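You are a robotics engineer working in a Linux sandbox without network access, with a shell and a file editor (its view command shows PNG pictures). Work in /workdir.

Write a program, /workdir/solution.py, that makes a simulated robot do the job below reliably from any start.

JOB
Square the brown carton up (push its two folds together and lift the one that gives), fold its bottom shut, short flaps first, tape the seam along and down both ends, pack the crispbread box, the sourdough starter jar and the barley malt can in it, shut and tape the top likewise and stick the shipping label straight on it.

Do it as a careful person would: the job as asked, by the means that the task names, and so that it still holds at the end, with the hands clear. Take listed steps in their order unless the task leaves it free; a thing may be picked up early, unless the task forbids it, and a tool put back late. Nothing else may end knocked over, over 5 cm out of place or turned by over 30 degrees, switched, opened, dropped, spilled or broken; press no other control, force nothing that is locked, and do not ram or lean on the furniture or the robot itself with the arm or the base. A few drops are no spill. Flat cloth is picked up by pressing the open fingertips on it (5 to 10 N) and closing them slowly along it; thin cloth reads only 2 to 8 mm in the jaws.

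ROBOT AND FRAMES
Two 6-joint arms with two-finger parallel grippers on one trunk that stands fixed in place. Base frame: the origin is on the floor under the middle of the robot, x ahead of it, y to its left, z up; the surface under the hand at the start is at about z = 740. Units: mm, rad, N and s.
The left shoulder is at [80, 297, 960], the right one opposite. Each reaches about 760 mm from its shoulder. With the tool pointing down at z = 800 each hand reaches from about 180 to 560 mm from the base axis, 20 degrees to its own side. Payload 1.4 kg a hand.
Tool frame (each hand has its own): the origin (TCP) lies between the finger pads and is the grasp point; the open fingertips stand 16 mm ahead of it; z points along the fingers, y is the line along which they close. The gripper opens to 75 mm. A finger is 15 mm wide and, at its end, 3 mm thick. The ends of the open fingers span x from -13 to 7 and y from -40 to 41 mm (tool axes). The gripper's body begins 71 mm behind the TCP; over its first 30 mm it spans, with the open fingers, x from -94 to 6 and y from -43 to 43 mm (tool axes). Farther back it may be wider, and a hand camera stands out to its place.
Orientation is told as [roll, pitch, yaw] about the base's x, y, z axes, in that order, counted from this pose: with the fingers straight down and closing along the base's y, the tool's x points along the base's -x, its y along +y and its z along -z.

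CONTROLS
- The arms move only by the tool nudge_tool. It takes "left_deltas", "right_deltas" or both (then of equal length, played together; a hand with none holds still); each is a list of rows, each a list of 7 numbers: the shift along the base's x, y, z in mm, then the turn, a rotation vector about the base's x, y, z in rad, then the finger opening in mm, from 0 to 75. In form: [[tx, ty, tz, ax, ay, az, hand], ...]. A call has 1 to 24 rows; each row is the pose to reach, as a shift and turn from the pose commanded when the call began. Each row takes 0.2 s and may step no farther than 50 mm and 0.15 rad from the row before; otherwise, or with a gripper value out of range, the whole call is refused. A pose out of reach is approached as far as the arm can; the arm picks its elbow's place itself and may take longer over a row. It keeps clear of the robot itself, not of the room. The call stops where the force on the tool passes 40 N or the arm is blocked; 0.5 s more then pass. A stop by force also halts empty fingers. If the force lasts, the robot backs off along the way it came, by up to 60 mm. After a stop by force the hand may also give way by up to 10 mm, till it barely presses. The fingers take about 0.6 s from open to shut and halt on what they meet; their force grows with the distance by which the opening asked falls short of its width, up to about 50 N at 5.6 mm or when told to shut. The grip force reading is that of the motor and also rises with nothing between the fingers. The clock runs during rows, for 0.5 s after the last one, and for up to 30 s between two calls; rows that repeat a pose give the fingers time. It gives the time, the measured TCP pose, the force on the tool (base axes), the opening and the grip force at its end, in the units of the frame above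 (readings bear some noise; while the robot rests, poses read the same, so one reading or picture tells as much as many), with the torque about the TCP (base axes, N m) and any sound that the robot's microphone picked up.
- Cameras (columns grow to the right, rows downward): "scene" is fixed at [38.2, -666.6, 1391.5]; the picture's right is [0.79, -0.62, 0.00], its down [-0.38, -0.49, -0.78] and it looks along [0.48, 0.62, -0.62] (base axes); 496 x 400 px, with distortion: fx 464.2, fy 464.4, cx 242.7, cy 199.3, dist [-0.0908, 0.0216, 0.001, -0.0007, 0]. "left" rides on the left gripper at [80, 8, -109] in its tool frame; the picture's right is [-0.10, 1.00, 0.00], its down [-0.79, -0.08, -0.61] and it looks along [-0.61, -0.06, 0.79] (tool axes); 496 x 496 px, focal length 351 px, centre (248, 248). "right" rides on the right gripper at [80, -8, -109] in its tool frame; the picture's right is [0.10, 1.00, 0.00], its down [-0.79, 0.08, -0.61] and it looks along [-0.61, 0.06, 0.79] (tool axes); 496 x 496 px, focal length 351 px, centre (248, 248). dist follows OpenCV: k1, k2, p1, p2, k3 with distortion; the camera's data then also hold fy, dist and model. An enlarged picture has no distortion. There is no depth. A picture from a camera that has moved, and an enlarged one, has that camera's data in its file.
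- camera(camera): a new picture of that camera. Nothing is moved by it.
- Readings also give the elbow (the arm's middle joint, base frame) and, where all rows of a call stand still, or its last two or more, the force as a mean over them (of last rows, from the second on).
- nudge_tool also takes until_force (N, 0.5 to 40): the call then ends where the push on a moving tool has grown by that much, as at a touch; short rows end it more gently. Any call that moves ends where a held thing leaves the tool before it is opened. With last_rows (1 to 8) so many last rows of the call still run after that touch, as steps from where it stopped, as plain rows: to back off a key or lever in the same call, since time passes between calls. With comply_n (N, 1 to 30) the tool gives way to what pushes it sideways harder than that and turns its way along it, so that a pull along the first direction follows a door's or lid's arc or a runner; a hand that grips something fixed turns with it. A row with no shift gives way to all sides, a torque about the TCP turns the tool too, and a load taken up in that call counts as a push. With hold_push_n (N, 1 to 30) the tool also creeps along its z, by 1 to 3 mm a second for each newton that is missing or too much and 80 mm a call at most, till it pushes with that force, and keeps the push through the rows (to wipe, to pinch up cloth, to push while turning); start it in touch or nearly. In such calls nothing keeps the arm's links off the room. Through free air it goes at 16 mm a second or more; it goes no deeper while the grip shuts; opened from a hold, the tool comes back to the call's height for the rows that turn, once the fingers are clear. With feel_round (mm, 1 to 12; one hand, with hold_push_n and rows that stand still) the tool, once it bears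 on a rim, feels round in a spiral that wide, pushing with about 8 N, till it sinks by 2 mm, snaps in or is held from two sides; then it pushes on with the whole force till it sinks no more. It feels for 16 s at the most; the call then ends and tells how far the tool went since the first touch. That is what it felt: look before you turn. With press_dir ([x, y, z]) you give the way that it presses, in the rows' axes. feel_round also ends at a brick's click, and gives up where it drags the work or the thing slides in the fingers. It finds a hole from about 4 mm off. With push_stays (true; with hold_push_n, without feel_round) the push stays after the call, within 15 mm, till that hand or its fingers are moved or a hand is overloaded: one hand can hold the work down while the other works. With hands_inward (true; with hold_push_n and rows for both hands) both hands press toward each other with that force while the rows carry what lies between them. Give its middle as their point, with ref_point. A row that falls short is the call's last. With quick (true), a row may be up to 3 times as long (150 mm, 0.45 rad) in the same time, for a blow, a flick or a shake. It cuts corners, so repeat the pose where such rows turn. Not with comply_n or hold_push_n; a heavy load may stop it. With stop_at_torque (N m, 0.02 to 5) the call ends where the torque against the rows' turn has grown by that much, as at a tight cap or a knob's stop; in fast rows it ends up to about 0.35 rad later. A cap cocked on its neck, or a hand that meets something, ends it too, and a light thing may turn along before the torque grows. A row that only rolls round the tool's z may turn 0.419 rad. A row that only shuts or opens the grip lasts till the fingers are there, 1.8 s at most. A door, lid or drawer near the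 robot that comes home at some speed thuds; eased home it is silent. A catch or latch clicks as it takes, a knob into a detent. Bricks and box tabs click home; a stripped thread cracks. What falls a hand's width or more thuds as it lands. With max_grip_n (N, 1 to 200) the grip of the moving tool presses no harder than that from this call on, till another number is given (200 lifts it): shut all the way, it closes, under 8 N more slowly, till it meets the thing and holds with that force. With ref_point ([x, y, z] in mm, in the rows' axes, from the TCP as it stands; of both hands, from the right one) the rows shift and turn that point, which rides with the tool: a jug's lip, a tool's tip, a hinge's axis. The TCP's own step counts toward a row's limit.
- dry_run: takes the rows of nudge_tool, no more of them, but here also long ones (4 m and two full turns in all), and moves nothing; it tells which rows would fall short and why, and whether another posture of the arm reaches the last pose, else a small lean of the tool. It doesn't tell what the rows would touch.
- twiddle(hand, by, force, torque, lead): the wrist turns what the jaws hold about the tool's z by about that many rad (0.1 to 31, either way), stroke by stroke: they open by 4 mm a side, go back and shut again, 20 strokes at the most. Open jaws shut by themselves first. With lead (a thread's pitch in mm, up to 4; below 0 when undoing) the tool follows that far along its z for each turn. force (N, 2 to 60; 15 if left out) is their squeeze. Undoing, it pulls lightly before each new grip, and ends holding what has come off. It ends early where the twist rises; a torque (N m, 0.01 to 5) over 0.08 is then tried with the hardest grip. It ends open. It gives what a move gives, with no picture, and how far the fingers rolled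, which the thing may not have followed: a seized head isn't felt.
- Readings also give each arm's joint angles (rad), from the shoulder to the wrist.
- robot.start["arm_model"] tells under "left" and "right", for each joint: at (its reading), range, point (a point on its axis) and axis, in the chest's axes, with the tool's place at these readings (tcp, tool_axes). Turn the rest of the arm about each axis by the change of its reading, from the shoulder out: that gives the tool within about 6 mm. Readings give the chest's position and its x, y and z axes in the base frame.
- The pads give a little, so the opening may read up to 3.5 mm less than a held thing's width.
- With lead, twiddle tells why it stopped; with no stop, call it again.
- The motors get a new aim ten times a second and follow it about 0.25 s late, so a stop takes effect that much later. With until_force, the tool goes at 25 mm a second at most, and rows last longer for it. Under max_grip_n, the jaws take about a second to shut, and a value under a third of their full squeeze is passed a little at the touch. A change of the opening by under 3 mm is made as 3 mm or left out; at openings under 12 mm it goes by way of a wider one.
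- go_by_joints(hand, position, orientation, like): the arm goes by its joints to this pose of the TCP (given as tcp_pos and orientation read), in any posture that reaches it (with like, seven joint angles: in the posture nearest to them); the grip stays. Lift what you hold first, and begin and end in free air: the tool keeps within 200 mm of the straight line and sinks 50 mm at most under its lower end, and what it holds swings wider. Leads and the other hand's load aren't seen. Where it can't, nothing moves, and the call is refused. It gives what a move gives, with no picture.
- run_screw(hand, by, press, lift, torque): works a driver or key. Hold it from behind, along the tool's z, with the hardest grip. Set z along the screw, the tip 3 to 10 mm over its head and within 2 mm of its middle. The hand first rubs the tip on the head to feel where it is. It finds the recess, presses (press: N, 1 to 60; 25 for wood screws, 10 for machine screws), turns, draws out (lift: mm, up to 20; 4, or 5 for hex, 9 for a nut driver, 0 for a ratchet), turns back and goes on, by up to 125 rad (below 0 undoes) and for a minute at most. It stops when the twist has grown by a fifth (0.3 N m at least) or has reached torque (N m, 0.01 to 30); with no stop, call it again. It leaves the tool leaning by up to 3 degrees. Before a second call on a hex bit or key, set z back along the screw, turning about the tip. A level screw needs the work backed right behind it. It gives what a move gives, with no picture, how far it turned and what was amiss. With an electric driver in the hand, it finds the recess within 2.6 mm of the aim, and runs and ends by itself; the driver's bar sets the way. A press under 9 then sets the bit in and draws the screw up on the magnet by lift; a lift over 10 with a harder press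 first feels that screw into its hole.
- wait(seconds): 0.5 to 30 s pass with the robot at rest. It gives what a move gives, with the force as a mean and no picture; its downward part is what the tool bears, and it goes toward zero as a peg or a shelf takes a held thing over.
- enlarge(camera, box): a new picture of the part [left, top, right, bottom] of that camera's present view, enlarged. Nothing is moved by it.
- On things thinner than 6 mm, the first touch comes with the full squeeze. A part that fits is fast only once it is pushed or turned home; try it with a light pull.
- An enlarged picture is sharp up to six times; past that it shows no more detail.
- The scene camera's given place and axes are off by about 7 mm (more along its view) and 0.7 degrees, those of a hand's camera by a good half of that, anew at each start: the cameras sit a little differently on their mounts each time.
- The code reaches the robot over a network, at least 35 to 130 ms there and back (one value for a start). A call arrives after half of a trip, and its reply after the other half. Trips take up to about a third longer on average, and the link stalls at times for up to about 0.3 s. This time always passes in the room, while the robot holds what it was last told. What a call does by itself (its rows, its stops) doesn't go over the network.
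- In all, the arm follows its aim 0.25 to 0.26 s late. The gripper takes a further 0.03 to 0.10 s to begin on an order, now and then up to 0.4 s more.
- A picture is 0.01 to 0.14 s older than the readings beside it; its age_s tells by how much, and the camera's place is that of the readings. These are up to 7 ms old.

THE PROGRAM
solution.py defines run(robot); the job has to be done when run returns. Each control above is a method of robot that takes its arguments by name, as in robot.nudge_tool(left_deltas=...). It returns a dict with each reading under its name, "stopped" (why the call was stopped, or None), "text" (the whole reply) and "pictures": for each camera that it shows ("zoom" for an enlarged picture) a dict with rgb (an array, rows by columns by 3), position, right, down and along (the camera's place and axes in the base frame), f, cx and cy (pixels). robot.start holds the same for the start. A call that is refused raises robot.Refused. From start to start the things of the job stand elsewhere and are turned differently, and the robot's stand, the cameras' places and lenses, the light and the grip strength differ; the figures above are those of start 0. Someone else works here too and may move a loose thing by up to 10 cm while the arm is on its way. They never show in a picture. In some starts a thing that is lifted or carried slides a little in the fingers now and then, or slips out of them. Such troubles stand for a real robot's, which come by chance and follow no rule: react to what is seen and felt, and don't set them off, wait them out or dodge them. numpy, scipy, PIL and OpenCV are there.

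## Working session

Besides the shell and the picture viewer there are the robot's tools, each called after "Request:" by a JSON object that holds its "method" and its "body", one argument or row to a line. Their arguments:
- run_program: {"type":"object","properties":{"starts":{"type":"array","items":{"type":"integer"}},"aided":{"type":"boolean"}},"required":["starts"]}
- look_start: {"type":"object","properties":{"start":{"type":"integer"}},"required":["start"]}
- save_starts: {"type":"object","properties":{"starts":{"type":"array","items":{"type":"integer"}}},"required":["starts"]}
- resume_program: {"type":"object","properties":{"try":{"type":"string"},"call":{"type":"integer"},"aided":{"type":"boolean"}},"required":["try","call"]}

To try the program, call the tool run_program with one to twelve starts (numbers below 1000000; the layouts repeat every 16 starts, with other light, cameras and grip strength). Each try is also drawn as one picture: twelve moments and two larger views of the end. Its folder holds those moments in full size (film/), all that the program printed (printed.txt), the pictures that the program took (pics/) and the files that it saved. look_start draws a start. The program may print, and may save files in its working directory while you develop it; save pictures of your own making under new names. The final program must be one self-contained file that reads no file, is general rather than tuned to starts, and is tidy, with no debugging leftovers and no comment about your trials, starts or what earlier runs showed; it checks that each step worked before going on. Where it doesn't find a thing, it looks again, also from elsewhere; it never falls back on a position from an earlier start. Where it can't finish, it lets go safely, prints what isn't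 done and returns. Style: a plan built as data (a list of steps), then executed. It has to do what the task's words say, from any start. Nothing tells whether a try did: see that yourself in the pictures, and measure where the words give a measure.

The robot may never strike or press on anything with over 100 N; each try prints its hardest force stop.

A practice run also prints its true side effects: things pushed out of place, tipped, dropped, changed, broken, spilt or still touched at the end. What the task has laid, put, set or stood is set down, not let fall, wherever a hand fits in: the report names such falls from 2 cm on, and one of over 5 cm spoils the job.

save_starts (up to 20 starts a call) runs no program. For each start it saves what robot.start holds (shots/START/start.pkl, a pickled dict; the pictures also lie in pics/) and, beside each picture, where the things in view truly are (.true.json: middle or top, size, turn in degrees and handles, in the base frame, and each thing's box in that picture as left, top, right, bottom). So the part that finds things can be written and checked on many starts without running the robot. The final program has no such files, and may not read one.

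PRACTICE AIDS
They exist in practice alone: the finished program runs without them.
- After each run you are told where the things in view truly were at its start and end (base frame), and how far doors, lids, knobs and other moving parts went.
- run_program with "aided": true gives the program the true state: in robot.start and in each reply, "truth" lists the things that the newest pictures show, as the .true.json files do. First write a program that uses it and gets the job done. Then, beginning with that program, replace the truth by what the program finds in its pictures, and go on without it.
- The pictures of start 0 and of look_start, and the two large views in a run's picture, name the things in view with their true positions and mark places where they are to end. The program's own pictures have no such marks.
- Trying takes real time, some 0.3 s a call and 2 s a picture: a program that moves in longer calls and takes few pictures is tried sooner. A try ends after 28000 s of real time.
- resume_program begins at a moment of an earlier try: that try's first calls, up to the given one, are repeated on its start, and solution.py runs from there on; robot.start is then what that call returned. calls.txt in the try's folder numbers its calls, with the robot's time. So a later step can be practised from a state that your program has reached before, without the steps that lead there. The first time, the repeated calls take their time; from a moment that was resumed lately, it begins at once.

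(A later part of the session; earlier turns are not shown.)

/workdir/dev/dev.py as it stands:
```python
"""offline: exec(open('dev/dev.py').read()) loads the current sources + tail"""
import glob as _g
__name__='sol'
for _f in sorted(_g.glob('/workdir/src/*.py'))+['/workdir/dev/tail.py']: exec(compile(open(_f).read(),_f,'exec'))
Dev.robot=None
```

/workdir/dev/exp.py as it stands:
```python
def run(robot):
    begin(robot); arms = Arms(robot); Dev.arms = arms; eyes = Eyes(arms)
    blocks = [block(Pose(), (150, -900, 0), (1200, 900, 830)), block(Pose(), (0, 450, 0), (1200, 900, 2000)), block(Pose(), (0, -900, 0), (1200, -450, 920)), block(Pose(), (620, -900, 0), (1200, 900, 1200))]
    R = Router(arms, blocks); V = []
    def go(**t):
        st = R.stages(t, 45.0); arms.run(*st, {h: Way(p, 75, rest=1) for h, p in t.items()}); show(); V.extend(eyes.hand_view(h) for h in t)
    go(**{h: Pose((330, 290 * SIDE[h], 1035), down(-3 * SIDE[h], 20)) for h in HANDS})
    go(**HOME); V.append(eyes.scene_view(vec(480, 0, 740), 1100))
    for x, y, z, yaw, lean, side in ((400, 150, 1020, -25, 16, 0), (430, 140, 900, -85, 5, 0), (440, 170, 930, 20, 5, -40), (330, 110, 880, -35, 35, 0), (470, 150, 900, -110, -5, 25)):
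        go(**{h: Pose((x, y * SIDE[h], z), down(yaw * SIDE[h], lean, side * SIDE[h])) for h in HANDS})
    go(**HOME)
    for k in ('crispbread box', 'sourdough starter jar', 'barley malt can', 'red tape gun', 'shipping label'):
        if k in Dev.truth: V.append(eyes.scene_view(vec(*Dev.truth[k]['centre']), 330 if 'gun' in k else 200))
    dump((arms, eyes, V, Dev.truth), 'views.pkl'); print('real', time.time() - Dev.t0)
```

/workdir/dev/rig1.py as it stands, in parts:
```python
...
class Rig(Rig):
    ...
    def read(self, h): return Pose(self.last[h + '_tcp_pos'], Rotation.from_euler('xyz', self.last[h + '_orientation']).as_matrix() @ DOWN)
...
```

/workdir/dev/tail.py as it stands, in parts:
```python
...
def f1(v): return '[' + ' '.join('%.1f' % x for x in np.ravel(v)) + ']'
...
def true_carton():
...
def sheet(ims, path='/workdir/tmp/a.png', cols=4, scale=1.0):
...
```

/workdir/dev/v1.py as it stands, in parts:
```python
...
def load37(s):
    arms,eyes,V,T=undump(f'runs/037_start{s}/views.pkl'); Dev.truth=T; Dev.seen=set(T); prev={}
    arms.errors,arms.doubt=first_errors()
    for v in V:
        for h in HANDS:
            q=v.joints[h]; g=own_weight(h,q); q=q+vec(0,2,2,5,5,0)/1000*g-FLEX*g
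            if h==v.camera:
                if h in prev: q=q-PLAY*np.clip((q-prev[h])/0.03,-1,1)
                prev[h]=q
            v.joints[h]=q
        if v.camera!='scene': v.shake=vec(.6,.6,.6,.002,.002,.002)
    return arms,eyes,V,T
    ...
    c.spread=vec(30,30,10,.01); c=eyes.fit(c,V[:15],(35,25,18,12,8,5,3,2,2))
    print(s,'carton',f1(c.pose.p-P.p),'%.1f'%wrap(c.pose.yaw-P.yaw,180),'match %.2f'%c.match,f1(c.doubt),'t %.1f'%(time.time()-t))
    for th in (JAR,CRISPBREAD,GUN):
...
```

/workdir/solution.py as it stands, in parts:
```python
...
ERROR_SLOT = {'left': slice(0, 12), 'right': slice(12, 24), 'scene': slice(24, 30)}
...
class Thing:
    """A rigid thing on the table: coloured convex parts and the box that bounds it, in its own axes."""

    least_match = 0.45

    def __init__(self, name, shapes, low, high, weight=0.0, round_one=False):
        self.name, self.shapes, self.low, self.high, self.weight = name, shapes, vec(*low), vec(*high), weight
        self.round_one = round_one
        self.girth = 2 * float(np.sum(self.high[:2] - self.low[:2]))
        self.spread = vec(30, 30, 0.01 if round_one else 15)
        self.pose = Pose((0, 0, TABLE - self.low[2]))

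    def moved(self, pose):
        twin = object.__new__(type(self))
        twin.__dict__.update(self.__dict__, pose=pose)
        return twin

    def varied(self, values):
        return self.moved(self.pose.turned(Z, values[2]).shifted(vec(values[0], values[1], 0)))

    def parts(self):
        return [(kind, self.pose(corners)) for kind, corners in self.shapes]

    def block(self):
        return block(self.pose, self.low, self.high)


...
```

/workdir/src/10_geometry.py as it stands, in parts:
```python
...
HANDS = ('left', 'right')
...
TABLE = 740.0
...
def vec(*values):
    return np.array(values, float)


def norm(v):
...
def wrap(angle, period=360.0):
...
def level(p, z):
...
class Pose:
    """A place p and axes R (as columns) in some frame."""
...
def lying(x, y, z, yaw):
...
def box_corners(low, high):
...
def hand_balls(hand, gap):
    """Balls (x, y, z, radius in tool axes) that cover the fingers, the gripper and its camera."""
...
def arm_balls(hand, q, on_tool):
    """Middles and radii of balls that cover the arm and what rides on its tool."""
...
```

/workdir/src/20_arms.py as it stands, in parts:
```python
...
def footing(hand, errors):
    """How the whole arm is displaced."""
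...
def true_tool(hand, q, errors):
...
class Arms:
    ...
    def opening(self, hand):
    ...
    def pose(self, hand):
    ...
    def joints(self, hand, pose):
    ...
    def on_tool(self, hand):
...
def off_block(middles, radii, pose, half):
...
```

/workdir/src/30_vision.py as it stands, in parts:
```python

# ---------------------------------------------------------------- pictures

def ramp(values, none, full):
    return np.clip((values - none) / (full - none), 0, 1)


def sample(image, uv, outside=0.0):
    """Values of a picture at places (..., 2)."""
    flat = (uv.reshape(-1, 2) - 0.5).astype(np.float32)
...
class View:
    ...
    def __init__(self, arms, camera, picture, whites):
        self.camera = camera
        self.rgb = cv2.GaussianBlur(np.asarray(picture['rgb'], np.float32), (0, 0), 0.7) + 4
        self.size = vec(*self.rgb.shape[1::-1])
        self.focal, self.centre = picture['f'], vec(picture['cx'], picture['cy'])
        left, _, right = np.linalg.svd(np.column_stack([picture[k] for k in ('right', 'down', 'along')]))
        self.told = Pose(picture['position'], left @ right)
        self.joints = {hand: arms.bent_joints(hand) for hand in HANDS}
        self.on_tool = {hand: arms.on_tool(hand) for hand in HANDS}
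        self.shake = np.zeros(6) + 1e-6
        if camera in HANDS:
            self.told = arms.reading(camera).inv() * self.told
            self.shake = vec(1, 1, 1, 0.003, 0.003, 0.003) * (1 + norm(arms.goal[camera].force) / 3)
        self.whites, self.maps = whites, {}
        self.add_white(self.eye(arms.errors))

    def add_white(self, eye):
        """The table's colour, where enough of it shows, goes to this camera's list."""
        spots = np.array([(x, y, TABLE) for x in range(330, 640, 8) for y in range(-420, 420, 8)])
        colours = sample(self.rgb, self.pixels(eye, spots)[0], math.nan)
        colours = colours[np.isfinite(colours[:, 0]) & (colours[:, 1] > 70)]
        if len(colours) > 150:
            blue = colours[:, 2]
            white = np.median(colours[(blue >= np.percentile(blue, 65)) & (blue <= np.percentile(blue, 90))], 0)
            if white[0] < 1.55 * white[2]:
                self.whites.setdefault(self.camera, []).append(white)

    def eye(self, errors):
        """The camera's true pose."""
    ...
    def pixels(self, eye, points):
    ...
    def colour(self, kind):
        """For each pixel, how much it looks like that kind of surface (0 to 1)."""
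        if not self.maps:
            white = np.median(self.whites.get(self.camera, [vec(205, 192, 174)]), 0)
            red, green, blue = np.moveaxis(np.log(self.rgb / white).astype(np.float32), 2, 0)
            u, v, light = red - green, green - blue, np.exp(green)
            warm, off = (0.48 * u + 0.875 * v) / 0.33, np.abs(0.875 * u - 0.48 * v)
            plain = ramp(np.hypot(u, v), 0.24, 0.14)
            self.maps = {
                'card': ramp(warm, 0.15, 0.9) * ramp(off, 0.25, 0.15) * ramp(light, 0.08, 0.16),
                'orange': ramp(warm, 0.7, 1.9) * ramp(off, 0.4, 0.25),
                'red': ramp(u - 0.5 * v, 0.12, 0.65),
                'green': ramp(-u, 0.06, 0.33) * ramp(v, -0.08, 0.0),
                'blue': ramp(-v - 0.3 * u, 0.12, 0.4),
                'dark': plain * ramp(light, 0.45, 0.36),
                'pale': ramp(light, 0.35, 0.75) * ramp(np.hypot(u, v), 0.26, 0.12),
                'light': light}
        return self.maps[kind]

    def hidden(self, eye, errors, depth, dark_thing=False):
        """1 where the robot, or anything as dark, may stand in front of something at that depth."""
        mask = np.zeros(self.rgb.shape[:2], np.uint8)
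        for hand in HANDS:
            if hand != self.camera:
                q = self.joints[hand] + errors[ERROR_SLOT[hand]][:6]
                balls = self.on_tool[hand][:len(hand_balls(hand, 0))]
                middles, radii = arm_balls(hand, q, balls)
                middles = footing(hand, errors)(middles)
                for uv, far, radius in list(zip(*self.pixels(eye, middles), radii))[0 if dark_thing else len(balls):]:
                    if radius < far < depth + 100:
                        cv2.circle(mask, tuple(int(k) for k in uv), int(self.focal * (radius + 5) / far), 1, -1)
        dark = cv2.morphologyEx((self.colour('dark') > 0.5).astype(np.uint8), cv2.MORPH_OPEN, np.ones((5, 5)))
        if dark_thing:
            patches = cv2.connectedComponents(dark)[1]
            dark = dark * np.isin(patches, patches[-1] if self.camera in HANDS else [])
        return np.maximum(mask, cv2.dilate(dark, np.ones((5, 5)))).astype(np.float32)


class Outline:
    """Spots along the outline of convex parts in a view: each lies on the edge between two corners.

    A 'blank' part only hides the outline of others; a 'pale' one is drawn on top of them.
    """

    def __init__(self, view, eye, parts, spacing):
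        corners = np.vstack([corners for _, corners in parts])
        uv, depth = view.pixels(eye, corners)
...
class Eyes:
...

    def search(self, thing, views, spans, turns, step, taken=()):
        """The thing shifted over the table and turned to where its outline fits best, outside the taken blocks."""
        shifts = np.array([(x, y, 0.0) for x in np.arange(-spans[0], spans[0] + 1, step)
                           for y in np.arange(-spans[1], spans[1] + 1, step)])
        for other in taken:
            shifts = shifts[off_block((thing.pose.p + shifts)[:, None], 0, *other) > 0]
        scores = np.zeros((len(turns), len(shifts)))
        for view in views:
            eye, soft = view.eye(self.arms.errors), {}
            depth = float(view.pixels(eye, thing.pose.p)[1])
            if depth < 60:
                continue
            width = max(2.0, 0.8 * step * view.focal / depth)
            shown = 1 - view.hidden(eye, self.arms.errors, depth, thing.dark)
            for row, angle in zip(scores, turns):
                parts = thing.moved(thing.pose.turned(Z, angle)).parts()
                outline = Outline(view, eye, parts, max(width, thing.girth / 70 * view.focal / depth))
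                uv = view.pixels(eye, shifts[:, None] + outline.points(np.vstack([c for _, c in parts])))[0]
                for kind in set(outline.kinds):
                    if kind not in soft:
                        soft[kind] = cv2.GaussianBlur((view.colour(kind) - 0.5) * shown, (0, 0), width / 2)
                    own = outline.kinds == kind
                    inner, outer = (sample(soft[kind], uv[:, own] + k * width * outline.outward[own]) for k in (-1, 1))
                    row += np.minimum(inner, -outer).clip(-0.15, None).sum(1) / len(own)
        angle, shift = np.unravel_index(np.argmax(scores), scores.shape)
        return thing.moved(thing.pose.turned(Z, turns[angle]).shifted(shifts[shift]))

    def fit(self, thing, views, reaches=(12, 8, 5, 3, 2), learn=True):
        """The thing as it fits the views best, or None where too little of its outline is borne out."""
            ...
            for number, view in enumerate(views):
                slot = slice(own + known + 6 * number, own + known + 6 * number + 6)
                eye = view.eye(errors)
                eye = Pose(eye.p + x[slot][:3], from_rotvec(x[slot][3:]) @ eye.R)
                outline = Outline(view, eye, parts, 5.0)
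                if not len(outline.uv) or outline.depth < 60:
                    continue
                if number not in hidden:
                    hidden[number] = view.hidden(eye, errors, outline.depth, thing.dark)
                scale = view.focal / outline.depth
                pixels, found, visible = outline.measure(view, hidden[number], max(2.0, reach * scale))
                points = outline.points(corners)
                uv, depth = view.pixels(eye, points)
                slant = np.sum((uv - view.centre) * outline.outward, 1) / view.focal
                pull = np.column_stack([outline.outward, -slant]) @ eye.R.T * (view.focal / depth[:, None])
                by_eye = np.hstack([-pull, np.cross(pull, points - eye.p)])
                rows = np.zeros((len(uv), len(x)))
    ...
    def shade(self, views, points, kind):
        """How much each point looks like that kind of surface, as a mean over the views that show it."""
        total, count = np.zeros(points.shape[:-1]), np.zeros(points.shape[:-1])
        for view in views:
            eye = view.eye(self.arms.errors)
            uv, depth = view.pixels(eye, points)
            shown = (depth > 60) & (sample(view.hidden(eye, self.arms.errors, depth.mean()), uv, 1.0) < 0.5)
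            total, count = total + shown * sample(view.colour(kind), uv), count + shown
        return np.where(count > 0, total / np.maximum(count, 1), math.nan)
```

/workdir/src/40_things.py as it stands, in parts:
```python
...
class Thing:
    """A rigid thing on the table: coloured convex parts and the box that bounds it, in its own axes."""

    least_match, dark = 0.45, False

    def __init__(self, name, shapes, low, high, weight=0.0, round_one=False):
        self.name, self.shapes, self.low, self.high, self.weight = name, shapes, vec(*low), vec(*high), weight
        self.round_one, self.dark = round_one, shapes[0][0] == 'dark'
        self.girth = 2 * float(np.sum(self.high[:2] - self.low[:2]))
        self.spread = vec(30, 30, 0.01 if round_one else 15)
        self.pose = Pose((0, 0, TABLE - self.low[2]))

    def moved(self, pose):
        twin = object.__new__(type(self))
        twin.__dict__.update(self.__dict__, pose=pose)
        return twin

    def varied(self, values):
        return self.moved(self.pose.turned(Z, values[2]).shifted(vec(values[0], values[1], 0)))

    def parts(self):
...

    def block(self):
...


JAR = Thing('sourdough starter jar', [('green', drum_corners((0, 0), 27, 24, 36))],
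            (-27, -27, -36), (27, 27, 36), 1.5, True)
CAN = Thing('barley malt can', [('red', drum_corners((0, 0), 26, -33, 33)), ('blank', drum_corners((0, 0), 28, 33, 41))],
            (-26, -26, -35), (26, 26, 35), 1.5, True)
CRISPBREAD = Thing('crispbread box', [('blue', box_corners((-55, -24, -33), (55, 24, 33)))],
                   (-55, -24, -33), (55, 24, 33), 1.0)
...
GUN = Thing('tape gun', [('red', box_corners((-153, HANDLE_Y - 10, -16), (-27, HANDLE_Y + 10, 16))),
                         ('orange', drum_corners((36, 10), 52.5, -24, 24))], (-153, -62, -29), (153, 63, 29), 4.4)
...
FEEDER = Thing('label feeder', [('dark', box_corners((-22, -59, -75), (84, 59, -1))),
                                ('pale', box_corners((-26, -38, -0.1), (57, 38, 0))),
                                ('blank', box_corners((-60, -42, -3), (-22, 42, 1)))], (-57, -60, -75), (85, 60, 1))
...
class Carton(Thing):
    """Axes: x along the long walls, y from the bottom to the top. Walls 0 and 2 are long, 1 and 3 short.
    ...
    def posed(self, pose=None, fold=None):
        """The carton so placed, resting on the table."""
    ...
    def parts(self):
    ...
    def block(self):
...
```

View /workdir/tmp/a.png

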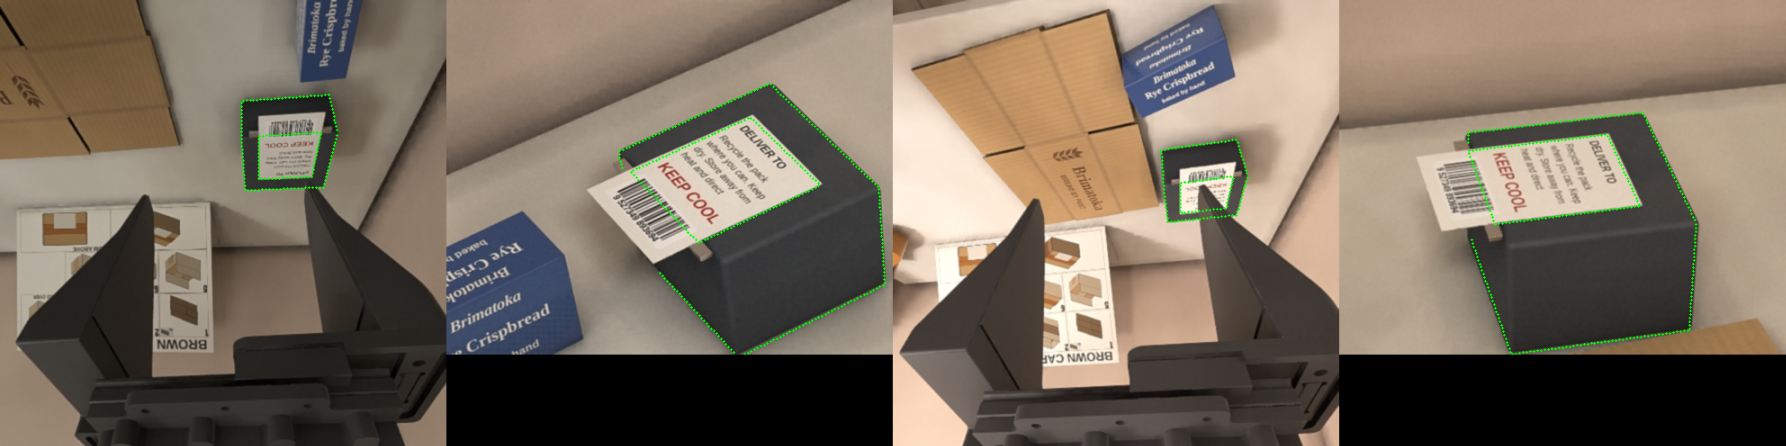

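```bash
cd /workdir; cat > tmp/t.py <<'E'
exec(open('dev/v1.py').read())
ims=[]
for s in (12,6):
    arms,eyes,V,T=load37(s); P=true_carton()[0]
    c=Carton().posed(lying(*P.p,P.yaw)); c=eyes.fit(c,V[:15],(35,25,18,12,8,5,3,2,2))
    for v in (V[0],V[4],V[3]):
        m=np.dstack([v.colour('red'),v.colour('dark'),v.hidden(v.eye(arms.errors),arms.errors,500,True)])
        ims.append(cv2.resize((m*255).astype(np.uint8),(496,496)))
    ims.append(cv2.resize((V[3].rgb-4).clip(0,255).astype(np.uint8),(496,496)))
    tr=T['label feeder']['centre']
    for v in V[:15]:
        uv,d=v.pixels(v.eye(arms.errors),vec(tr[0]+45,tr[1],815)); col=sample(v.rgb,uv[None])[0]/np.median(v.whites[v.camera],0)
        if col[0]>0: print(s,v.camera,'%.2f %.2f %.2f'%(np.log(col[0]/col[1]),np.log(col[1]/col[2]),col[1]))
for s in (4,10,12,6):
    arms,eyes,V,T=load37(s); P=true_carton()[0]
    c=Carton().posed(lying(*P.p,P.yaw)); c=eyes.fit(c,V[:15],(35,25,18,12,8,5,3,2,2))
    xs=np.arange(150,450,5.); pts=np.array([[(x,y,TABLE) for y in range(-400,400,10)] for x in xs])
    L=np.array([eyes.shade([v],pts,'light') for v in V[:15]]); st=np.abs(L[:,2:]-L[:,:-2]); sc=np.nanmean(np.clip(st,0,.1),(0,2)); k=np.nanargmax(sc); print(s,xs[k+1],(sc*1000).round().astype(int))
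sheet(ims,cols=4,scale=.8)
E
rm -f tmp/a.png; python3 tmp/t.py 2>&1 | grep -v Warn
```

```text
12 left -0.02 -0.09 0.37
12 left 0.00 -0.02 0.26
12 right -0.02 -0.06 0.47
12 scene -0.03 -0.06 0.34
12 left -0.03 -0.09 0.34
12 right -0.01 -0.04 0.28
12 right -0.02 -0.05 0.42
12 left 0.03 0.00 0.23
12 right -0.04 -0.09 0.37
12 right 0.01 -0.01 0.71
12 right 0.01 -0.02 0.45
6 left -0.03 -0.08 0.37
6 left -0.02 -0.07 0.39
6 scene -0.06 -0.07 0.35
6 left -0.03 -0.08 0.36
6 right 0.00 -0.04 0.39
6 right -0.00 -0.02 0.45
6 left 0.01 -0.01 0.31
6 right 0.05 0.03 0.35
6 right 0.01 -0.04 0.54
4 255.0 [39 21 26 37 48 22 25 25 36 37 36 35 28 29 27 24 23 23 65 84 97 86 15 15 15 16 18 18 27 41 57 72 76 65 52 47 22 20 20 20 19 18 16 16 16 15 22 24 32 33 27 26 21 19 21 27
 24 25]
10 355.0 [14 14 18 30 31 34 25 50 42 42 40 26 23 24 27 31 33 26 29 18 19 21 18 16 15 15 18 14 21 14 14 14 26 20 25 22 45 53 30 84 97 69 15 21 30 35 38 39 34 29 24 19 16 16 16 15
 15 15]
12 255.0 [33 16 38 36 41 28 28 26 31 35 40 40 34 31 24 27 26 23 46 61 74 68 23 22 22 21 23 26 27 29 30 32 33 33 34 31 29 30 29 28 25 27 29 32 31 32 32 31 31 32 31 29 26 25 26 27
 27 29]
6 355.0 [15 16 30 33 33 36 40 30 57 30 43 24 26 25 30 30 30 37 29 32 22 24 24 19 21 23 21 23 23 26 27 24 29 34 30 32 44 51 45 69 69 49 29 29 29 29 29 31 30 30 28 27 27 24 25 25
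 27 25]
```

View /workdir/tmp/a.png

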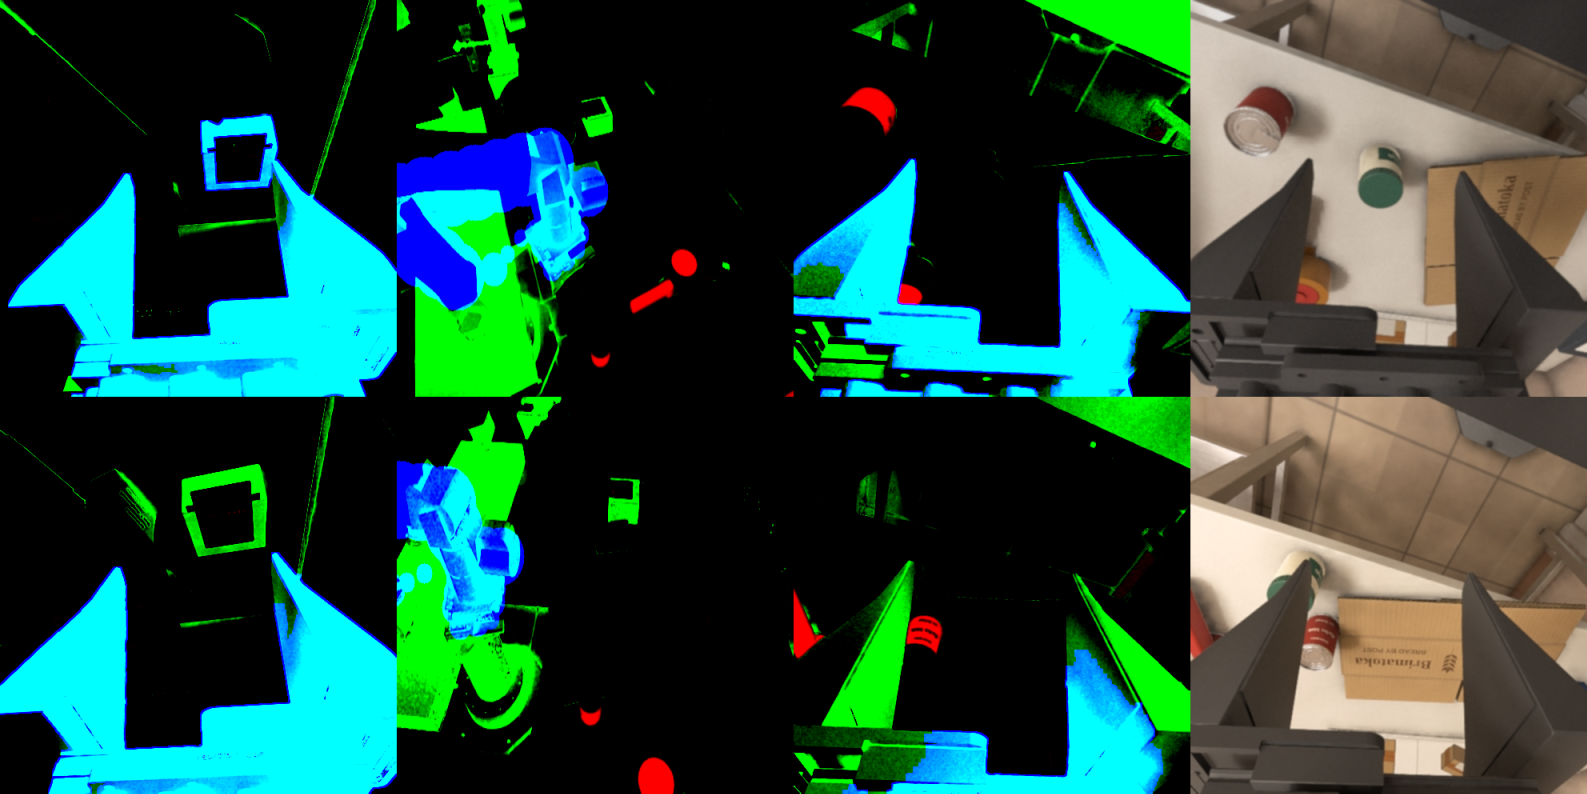

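```bash
cd /workdir; python3 - <<'E'
s=open('src/30_vision.py').read()
a=s.index("    def hidden(self, eye"); b=s.index("class Outline:")
s=s[:a]+'''    def hidden(self, errors, depth):
        """1 where the robot may stand in front of something at that depth."""
        eye, mask = self.eye(errors), np.zeros(self.rgb.shape[:2], np.float32)
        for hand in HANDS:
            if hand == self.camera:
                mask[int(0.73 * len(mask)):] = 1
                for side in (1, -1):
                    finger = (FINGER + self.gaps[hand] / 2 * Y) * (1, side, 1)
                    uv = self.pixels(eye, true_tool(hand, self.joints[hand], errors)(finger))[0]
                    cv2.fillConvexPoly(mask, cv2.convexHull(uv.astype(np.int32)), 1.0)
            else:
                q = self.joints[hand] + errors[ERROR_SLOT[hand]][:6]
                middles, radii = arm_balls(hand, q, hand_balls(hand, self.gaps[hand]))
                for uv, far, radius in zip(*self.pixels(eye, footing(hand, errors)(middles)), radii):
                    if radius < far < depth + 100:
                        cv2.circle(mask, tuple(int(k) for k in uv), int(self.focal * (radius + 3) / far), 1.0, -1)
        return mask


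'''+s[b:]
s=s.replace("        self.on_tool = {hand: arms.on_tool(hand) for hand in HANDS}\n","        self.gaps = {hand: arms.opening(hand) for hand in HANDS}\n")
s=s.replace("vec(1, 1, 1, 0.003, 0.003, 0.003) * (1 + norm","vec(0.7, 0.7, 0.7, 0.002, 0.002, 0.002) * (1 + norm")
s=s.replace("self.whites, self.maps = whites, {}\n","self.whites, self.maps, self.brightness = whites, {}, None\n")
s=s.replace("                self.whites.setdefault(self.camera, []).append(white)\n","                self.whites.setdefault(self.camera, []).append(white)\n                self.brightness = white[1]\n")
s=s.replace("            red, green, blue = np.moveaxis","            white = white * (self.brightness or white[1]) / white[1]\n            red, green, blue = np.moveaxis")
s=s.replace("plain * ramp(light, 0.45, 0.36)","plain * ramp(light, 0.7, 0.45)")
s=s.replace("'pale': ramp(light, 0.35, 0.75)","'pale': ramp(light, 0.45, 0.85)")
s=s.replace("view.hidden(eye, self.arms.errors, depth, thing.dark)","view.hidden(self.arms.errors, depth)").replace("view.hidden(eye, errors, outline.depth, thing.dark)","view.hidden(errors, outline.depth)").replace("view.hidden(eye, self.arms.errors, depth.mean())","view.hidden(self.arms.errors, depth.mean())")
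s=s.replace('''    def search(self, thing, views, spans, turns, step, taken=()):
        """The thing shifted over the table and turned to where its outline fits best, outside the taken blocks."""
        shifts = np.array([(x, y, 0.0) for x in np.arange(-spans[0], spans[0] + 1, step)
                           for y in np.arange(-spans[1], spans[1] + 1, step)])
        for other in taken:
            shifts = shifts[off_block((thing.pose.p + shifts)[:, None], 0, *other) > 0]
''','''    def patches(self, thing, views, taken):
        """The thing moved to the places where most of its colour shows, outside the taken blocks."""
        kind, corners = thing.parts()[0]
        grid = np.array([[(x, y, corners[:, 2].mean()) for y in range(-620, 621, 10)] for x in range(220, 860, 10)])
        shade = np.nan_to_num(self.shade(views, grid, kind))
        for other in taken:
            shade *= off_block(grid[..., None, :], 0, *other) > 10
        shade = cv2.GaussianBlur(shade, (0, 0), min(6.0, thing.girth / 120))
        for _ in range(3):
            place = grid[np.unravel_index(np.argmax(shade), shade.shape)]
            shade[np.linalg.norm(grid - place, axis=-1) < 90] = 0
            yield thing.moved(Pose(level(place, thing.pose.p[2]), thing.pose.R))

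    def search(self, thing, views, span, turns, step):
        """The thing shifted over the table and turned to where its outline fits best."""
        ticks = np.arange(-span, span + 1, step)
        shifts = np.array([(x, y, 0.0) for x in ticks for y in ticks])
''')
s=s.replace("\n\n# ---------------------------------------------------------------- pictures\n","""

# ---------------------------------------------------------------- pictures

FINGER = np.vstack([box_corners((-12, -2, 15), (7, 6, 19)), box_corners((-30, -2, -56), (8, 25, -50)),
                    box_corners((-82, -2, -71), (8, 30, -66))])

""")
open('src/30_vision.py','w').write(s)
s=open('src/40_things.py').read()
s=s.replace("    least_match, dark = 0.45, False\n","    least_match = 0.45\n").replace("        self.round_one, self.dark = round_one, shapes[0][0] == 'dark'\n","        self.round_one = round_one\n")
open('src/40_things.py','w').write(s)
s=open('dev/v1.py').read()
s=s.replace("        if v.camera!='scene': v.shake","        v.gaps={h:75 for h in HANDS}; v.brightness=None; v.add_white(v.eye(arms.errors))\n        if v.camera!='scene': v.shake")
open('dev/v1.py','w').write(s)
E
cat > tmp/t.py <<'E'
exec(open('dev/v1.py').read())
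ims=[]
for s in (4,10,12,6):
    arms,eyes,V,T=load37(s); P=true_carton()[0]
    c=next(eyes.patches(Carton().posed(lying(480,0,0,0)),V[:5],[])); t=time.time(); p0=c.pose.p
    c=eyes.search(c,V[2:5],96,np.arange(-180,0,6),12)
    c=eyes.fit(c,V[:15],(35,25,18,12,8,5,3,2,2)); taken=[c.block()]
    print(s,'carton',f1(p0-P.p),f1(c.pose.p-P.p),'%.1f'%wrap(c.pose.yaw-P.yaw,180),'match %.2f'%c.match,f1(c.doubt),'t %.1f'%(time.time()-t))
    for th,key in ((GUN,'red tape gun'),(FEEDER,'shipping label'),(CRISPBREAD,0),(JAR,0),(CAN,0)):
        t=time.time(); tr=T.get(key or th.name)
        for n,a in enumerate(eyes.patches(th,V[:15],taken)):
            p0=a.pose.p; a=eyes.search(a,V[:7],th.girth/7,[0] if th.round_one else np.arange(-180,180 if th is not CRISPBREAD else 0,10),8)
            b=eyes.fit(a,V[:15])
            if b: break
        t=time.time()-t
        if b is None: print(s,th.name,'NONE',f1(a.pose.p),tr and tr['centre']); continue
        taken.append(b.block())
        print(s,th.name,n,f1(p0-b.pose.p),f1(b.pose.p-tr['centre']) if tr else f1(b.pose.p),'%.1f'%wrap(b.pose.yaw-(tr['yaw'] if tr else 0),90),'%.2f'%b.match,f1(b.doubt),'%.1fs'%t)
    for v in (V[3],V[4]):
        im=(v.rgb-4).clip(0,255).astype(np.uint8); im[...,2]=np.maximum(im[...,2],v.hidden(arms.errors,500)*170); ims.append(cv2.resize(im,(496,496)))
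sheet(ims,cols=4,scale=.8)
E
rm -f tmp/a.png; python3 tmp/t.py 2>&1 | grep -v Warn
```

```text
4 carton [-15.0 0.0 -0.5] [-0.4 -0.6 -0.5] -0.2 match 0.97 [1.6 1.6 0.3 0.0] t 2.3
4 tape gun 0 [-59.0 -32.6 0.0] [0.0 -1.4 0.0] -1.1 0.78 [2.4 1.9 0.4] 2.3s
4 label feeder 0 [20.8 -32.5 0.0] [-0.8 -2.5 0.0] -0.1 0.85 [2.4 1.7 0.4] 2.1s
4 crispbread box 0 [-14.4 -1.9 0.0] [0.4 -2.1 0.0] 0.1 0.82 [2.4 1.7 0.5] 0.8s
4 sourdough starter jar 0 [-0.1 -13.5 0.0] [-2.9 -0.5 0.0] -1.0 0.81 [2.0 1.7 0.0] 0.4s
4 barley malt can 0 [-24.3 0.3 0.0] [0.3 -0.3 0.0] 14.0 0.74 [2.5 1.8 0.0] 0.3s
10 carton [8.6 9.5 -0.5] [-5.1 3.4 -0.5] 0.6 match 0.86 [2.0 1.8 0.3 0.0] t 2.1
10 tape gun 0 [-58.4 -13.1 0.0] [-6.6 2.1 0.0] -1.4 0.54 [2.5 2.4 0.4] 2.7s
10 label feeder 2 [57.6 93.3 0.0] [-457.6 -848.3 0.0] -1.5 0.51 [2.7 2.6 0.9] 8.7s
10 crispbread box 0 [12.0 -10.6 0.0] [-5.0 -4.4 0.0] 0.9 0.75 [2.5 1.8 0.6] 0.7s
10 sourdough starter jar 0 [1.1 -2.6 0.0] [-5.1 4.6 0.0] -35.0 0.72 [1.7 1.6 0.0] 0.3s
10 barley malt can 0 [-10.7 1.7 0.0] [-5.3 3.3 0.0] 33.0 0.60 [2.1 1.7 0.0] 0.3s
12 carton [-10.7 -8.9 -0.5] [1.0 0.7 -0.5] 0.0 match 0.94 [1.7 1.6 0.3 0.0] t 2.1
12 tape gun 0 [-70.7 -15.6 0.0] [3.7 -0.4 0.0] -1.0 0.69 [2.4 1.9 0.4] 2.8s
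12 label feeder 0 [19.6 -35.0 0.0] [0.4 -0.0 0.0] 0.3 0.71 [2.3 1.9 0.5] 2.0s
12 crispbread box 0 [0.3 12.4 0.0] [1.7 -0.4 0.0] 0.4 0.69 [2.3 1.7 0.7] 0.6s
12 sourdough starter jar 0 [3.5 4.1 0.0] [-2.5 -0.1 0.0] -44.0 0.63 [2.1 1.7 0.0] 0.3s
12 barley malt can 0 [-22.6 -2.1 0.0] [1.6 1.1 0.0] 19.0 0.71 [2.5 1.9 0.0] 0.2s
6 carton [21.6 -1.5 -0.5] [-2.3 -0.7 -0.5] -0.6 match 0.88 [1.7 1.6 0.3 0.0] t 2.0
6 tape gun 0 [-75.3 -56.5 0.0] [605.3 -493.5 769.0] 15.3 0.77 [2.7 2.0 0.5] 3.1s
6 label feeder NONE [145.1 -120.9 815.0] [527.0, 293.0, 815.0]
6 crispbread box 0 [-10.8 -15.1 0.0] [-0.2 1.1 0.0] -0.3 0.66 [1.8 1.6 0.4] 0.7s
6 sourdough starter jar 0 [-1.0 3.2 0.0] [-3.0 -0.2 0.0] -10.0 0.53 [2.4 1.8 0.0] 0.4s
6 barley malt can 0 [-11.7 -1.3 0.0] [-1.3 -1.7 0.0] 0.0 0.66 [2.3 1.8 0.0] 0.4s
```

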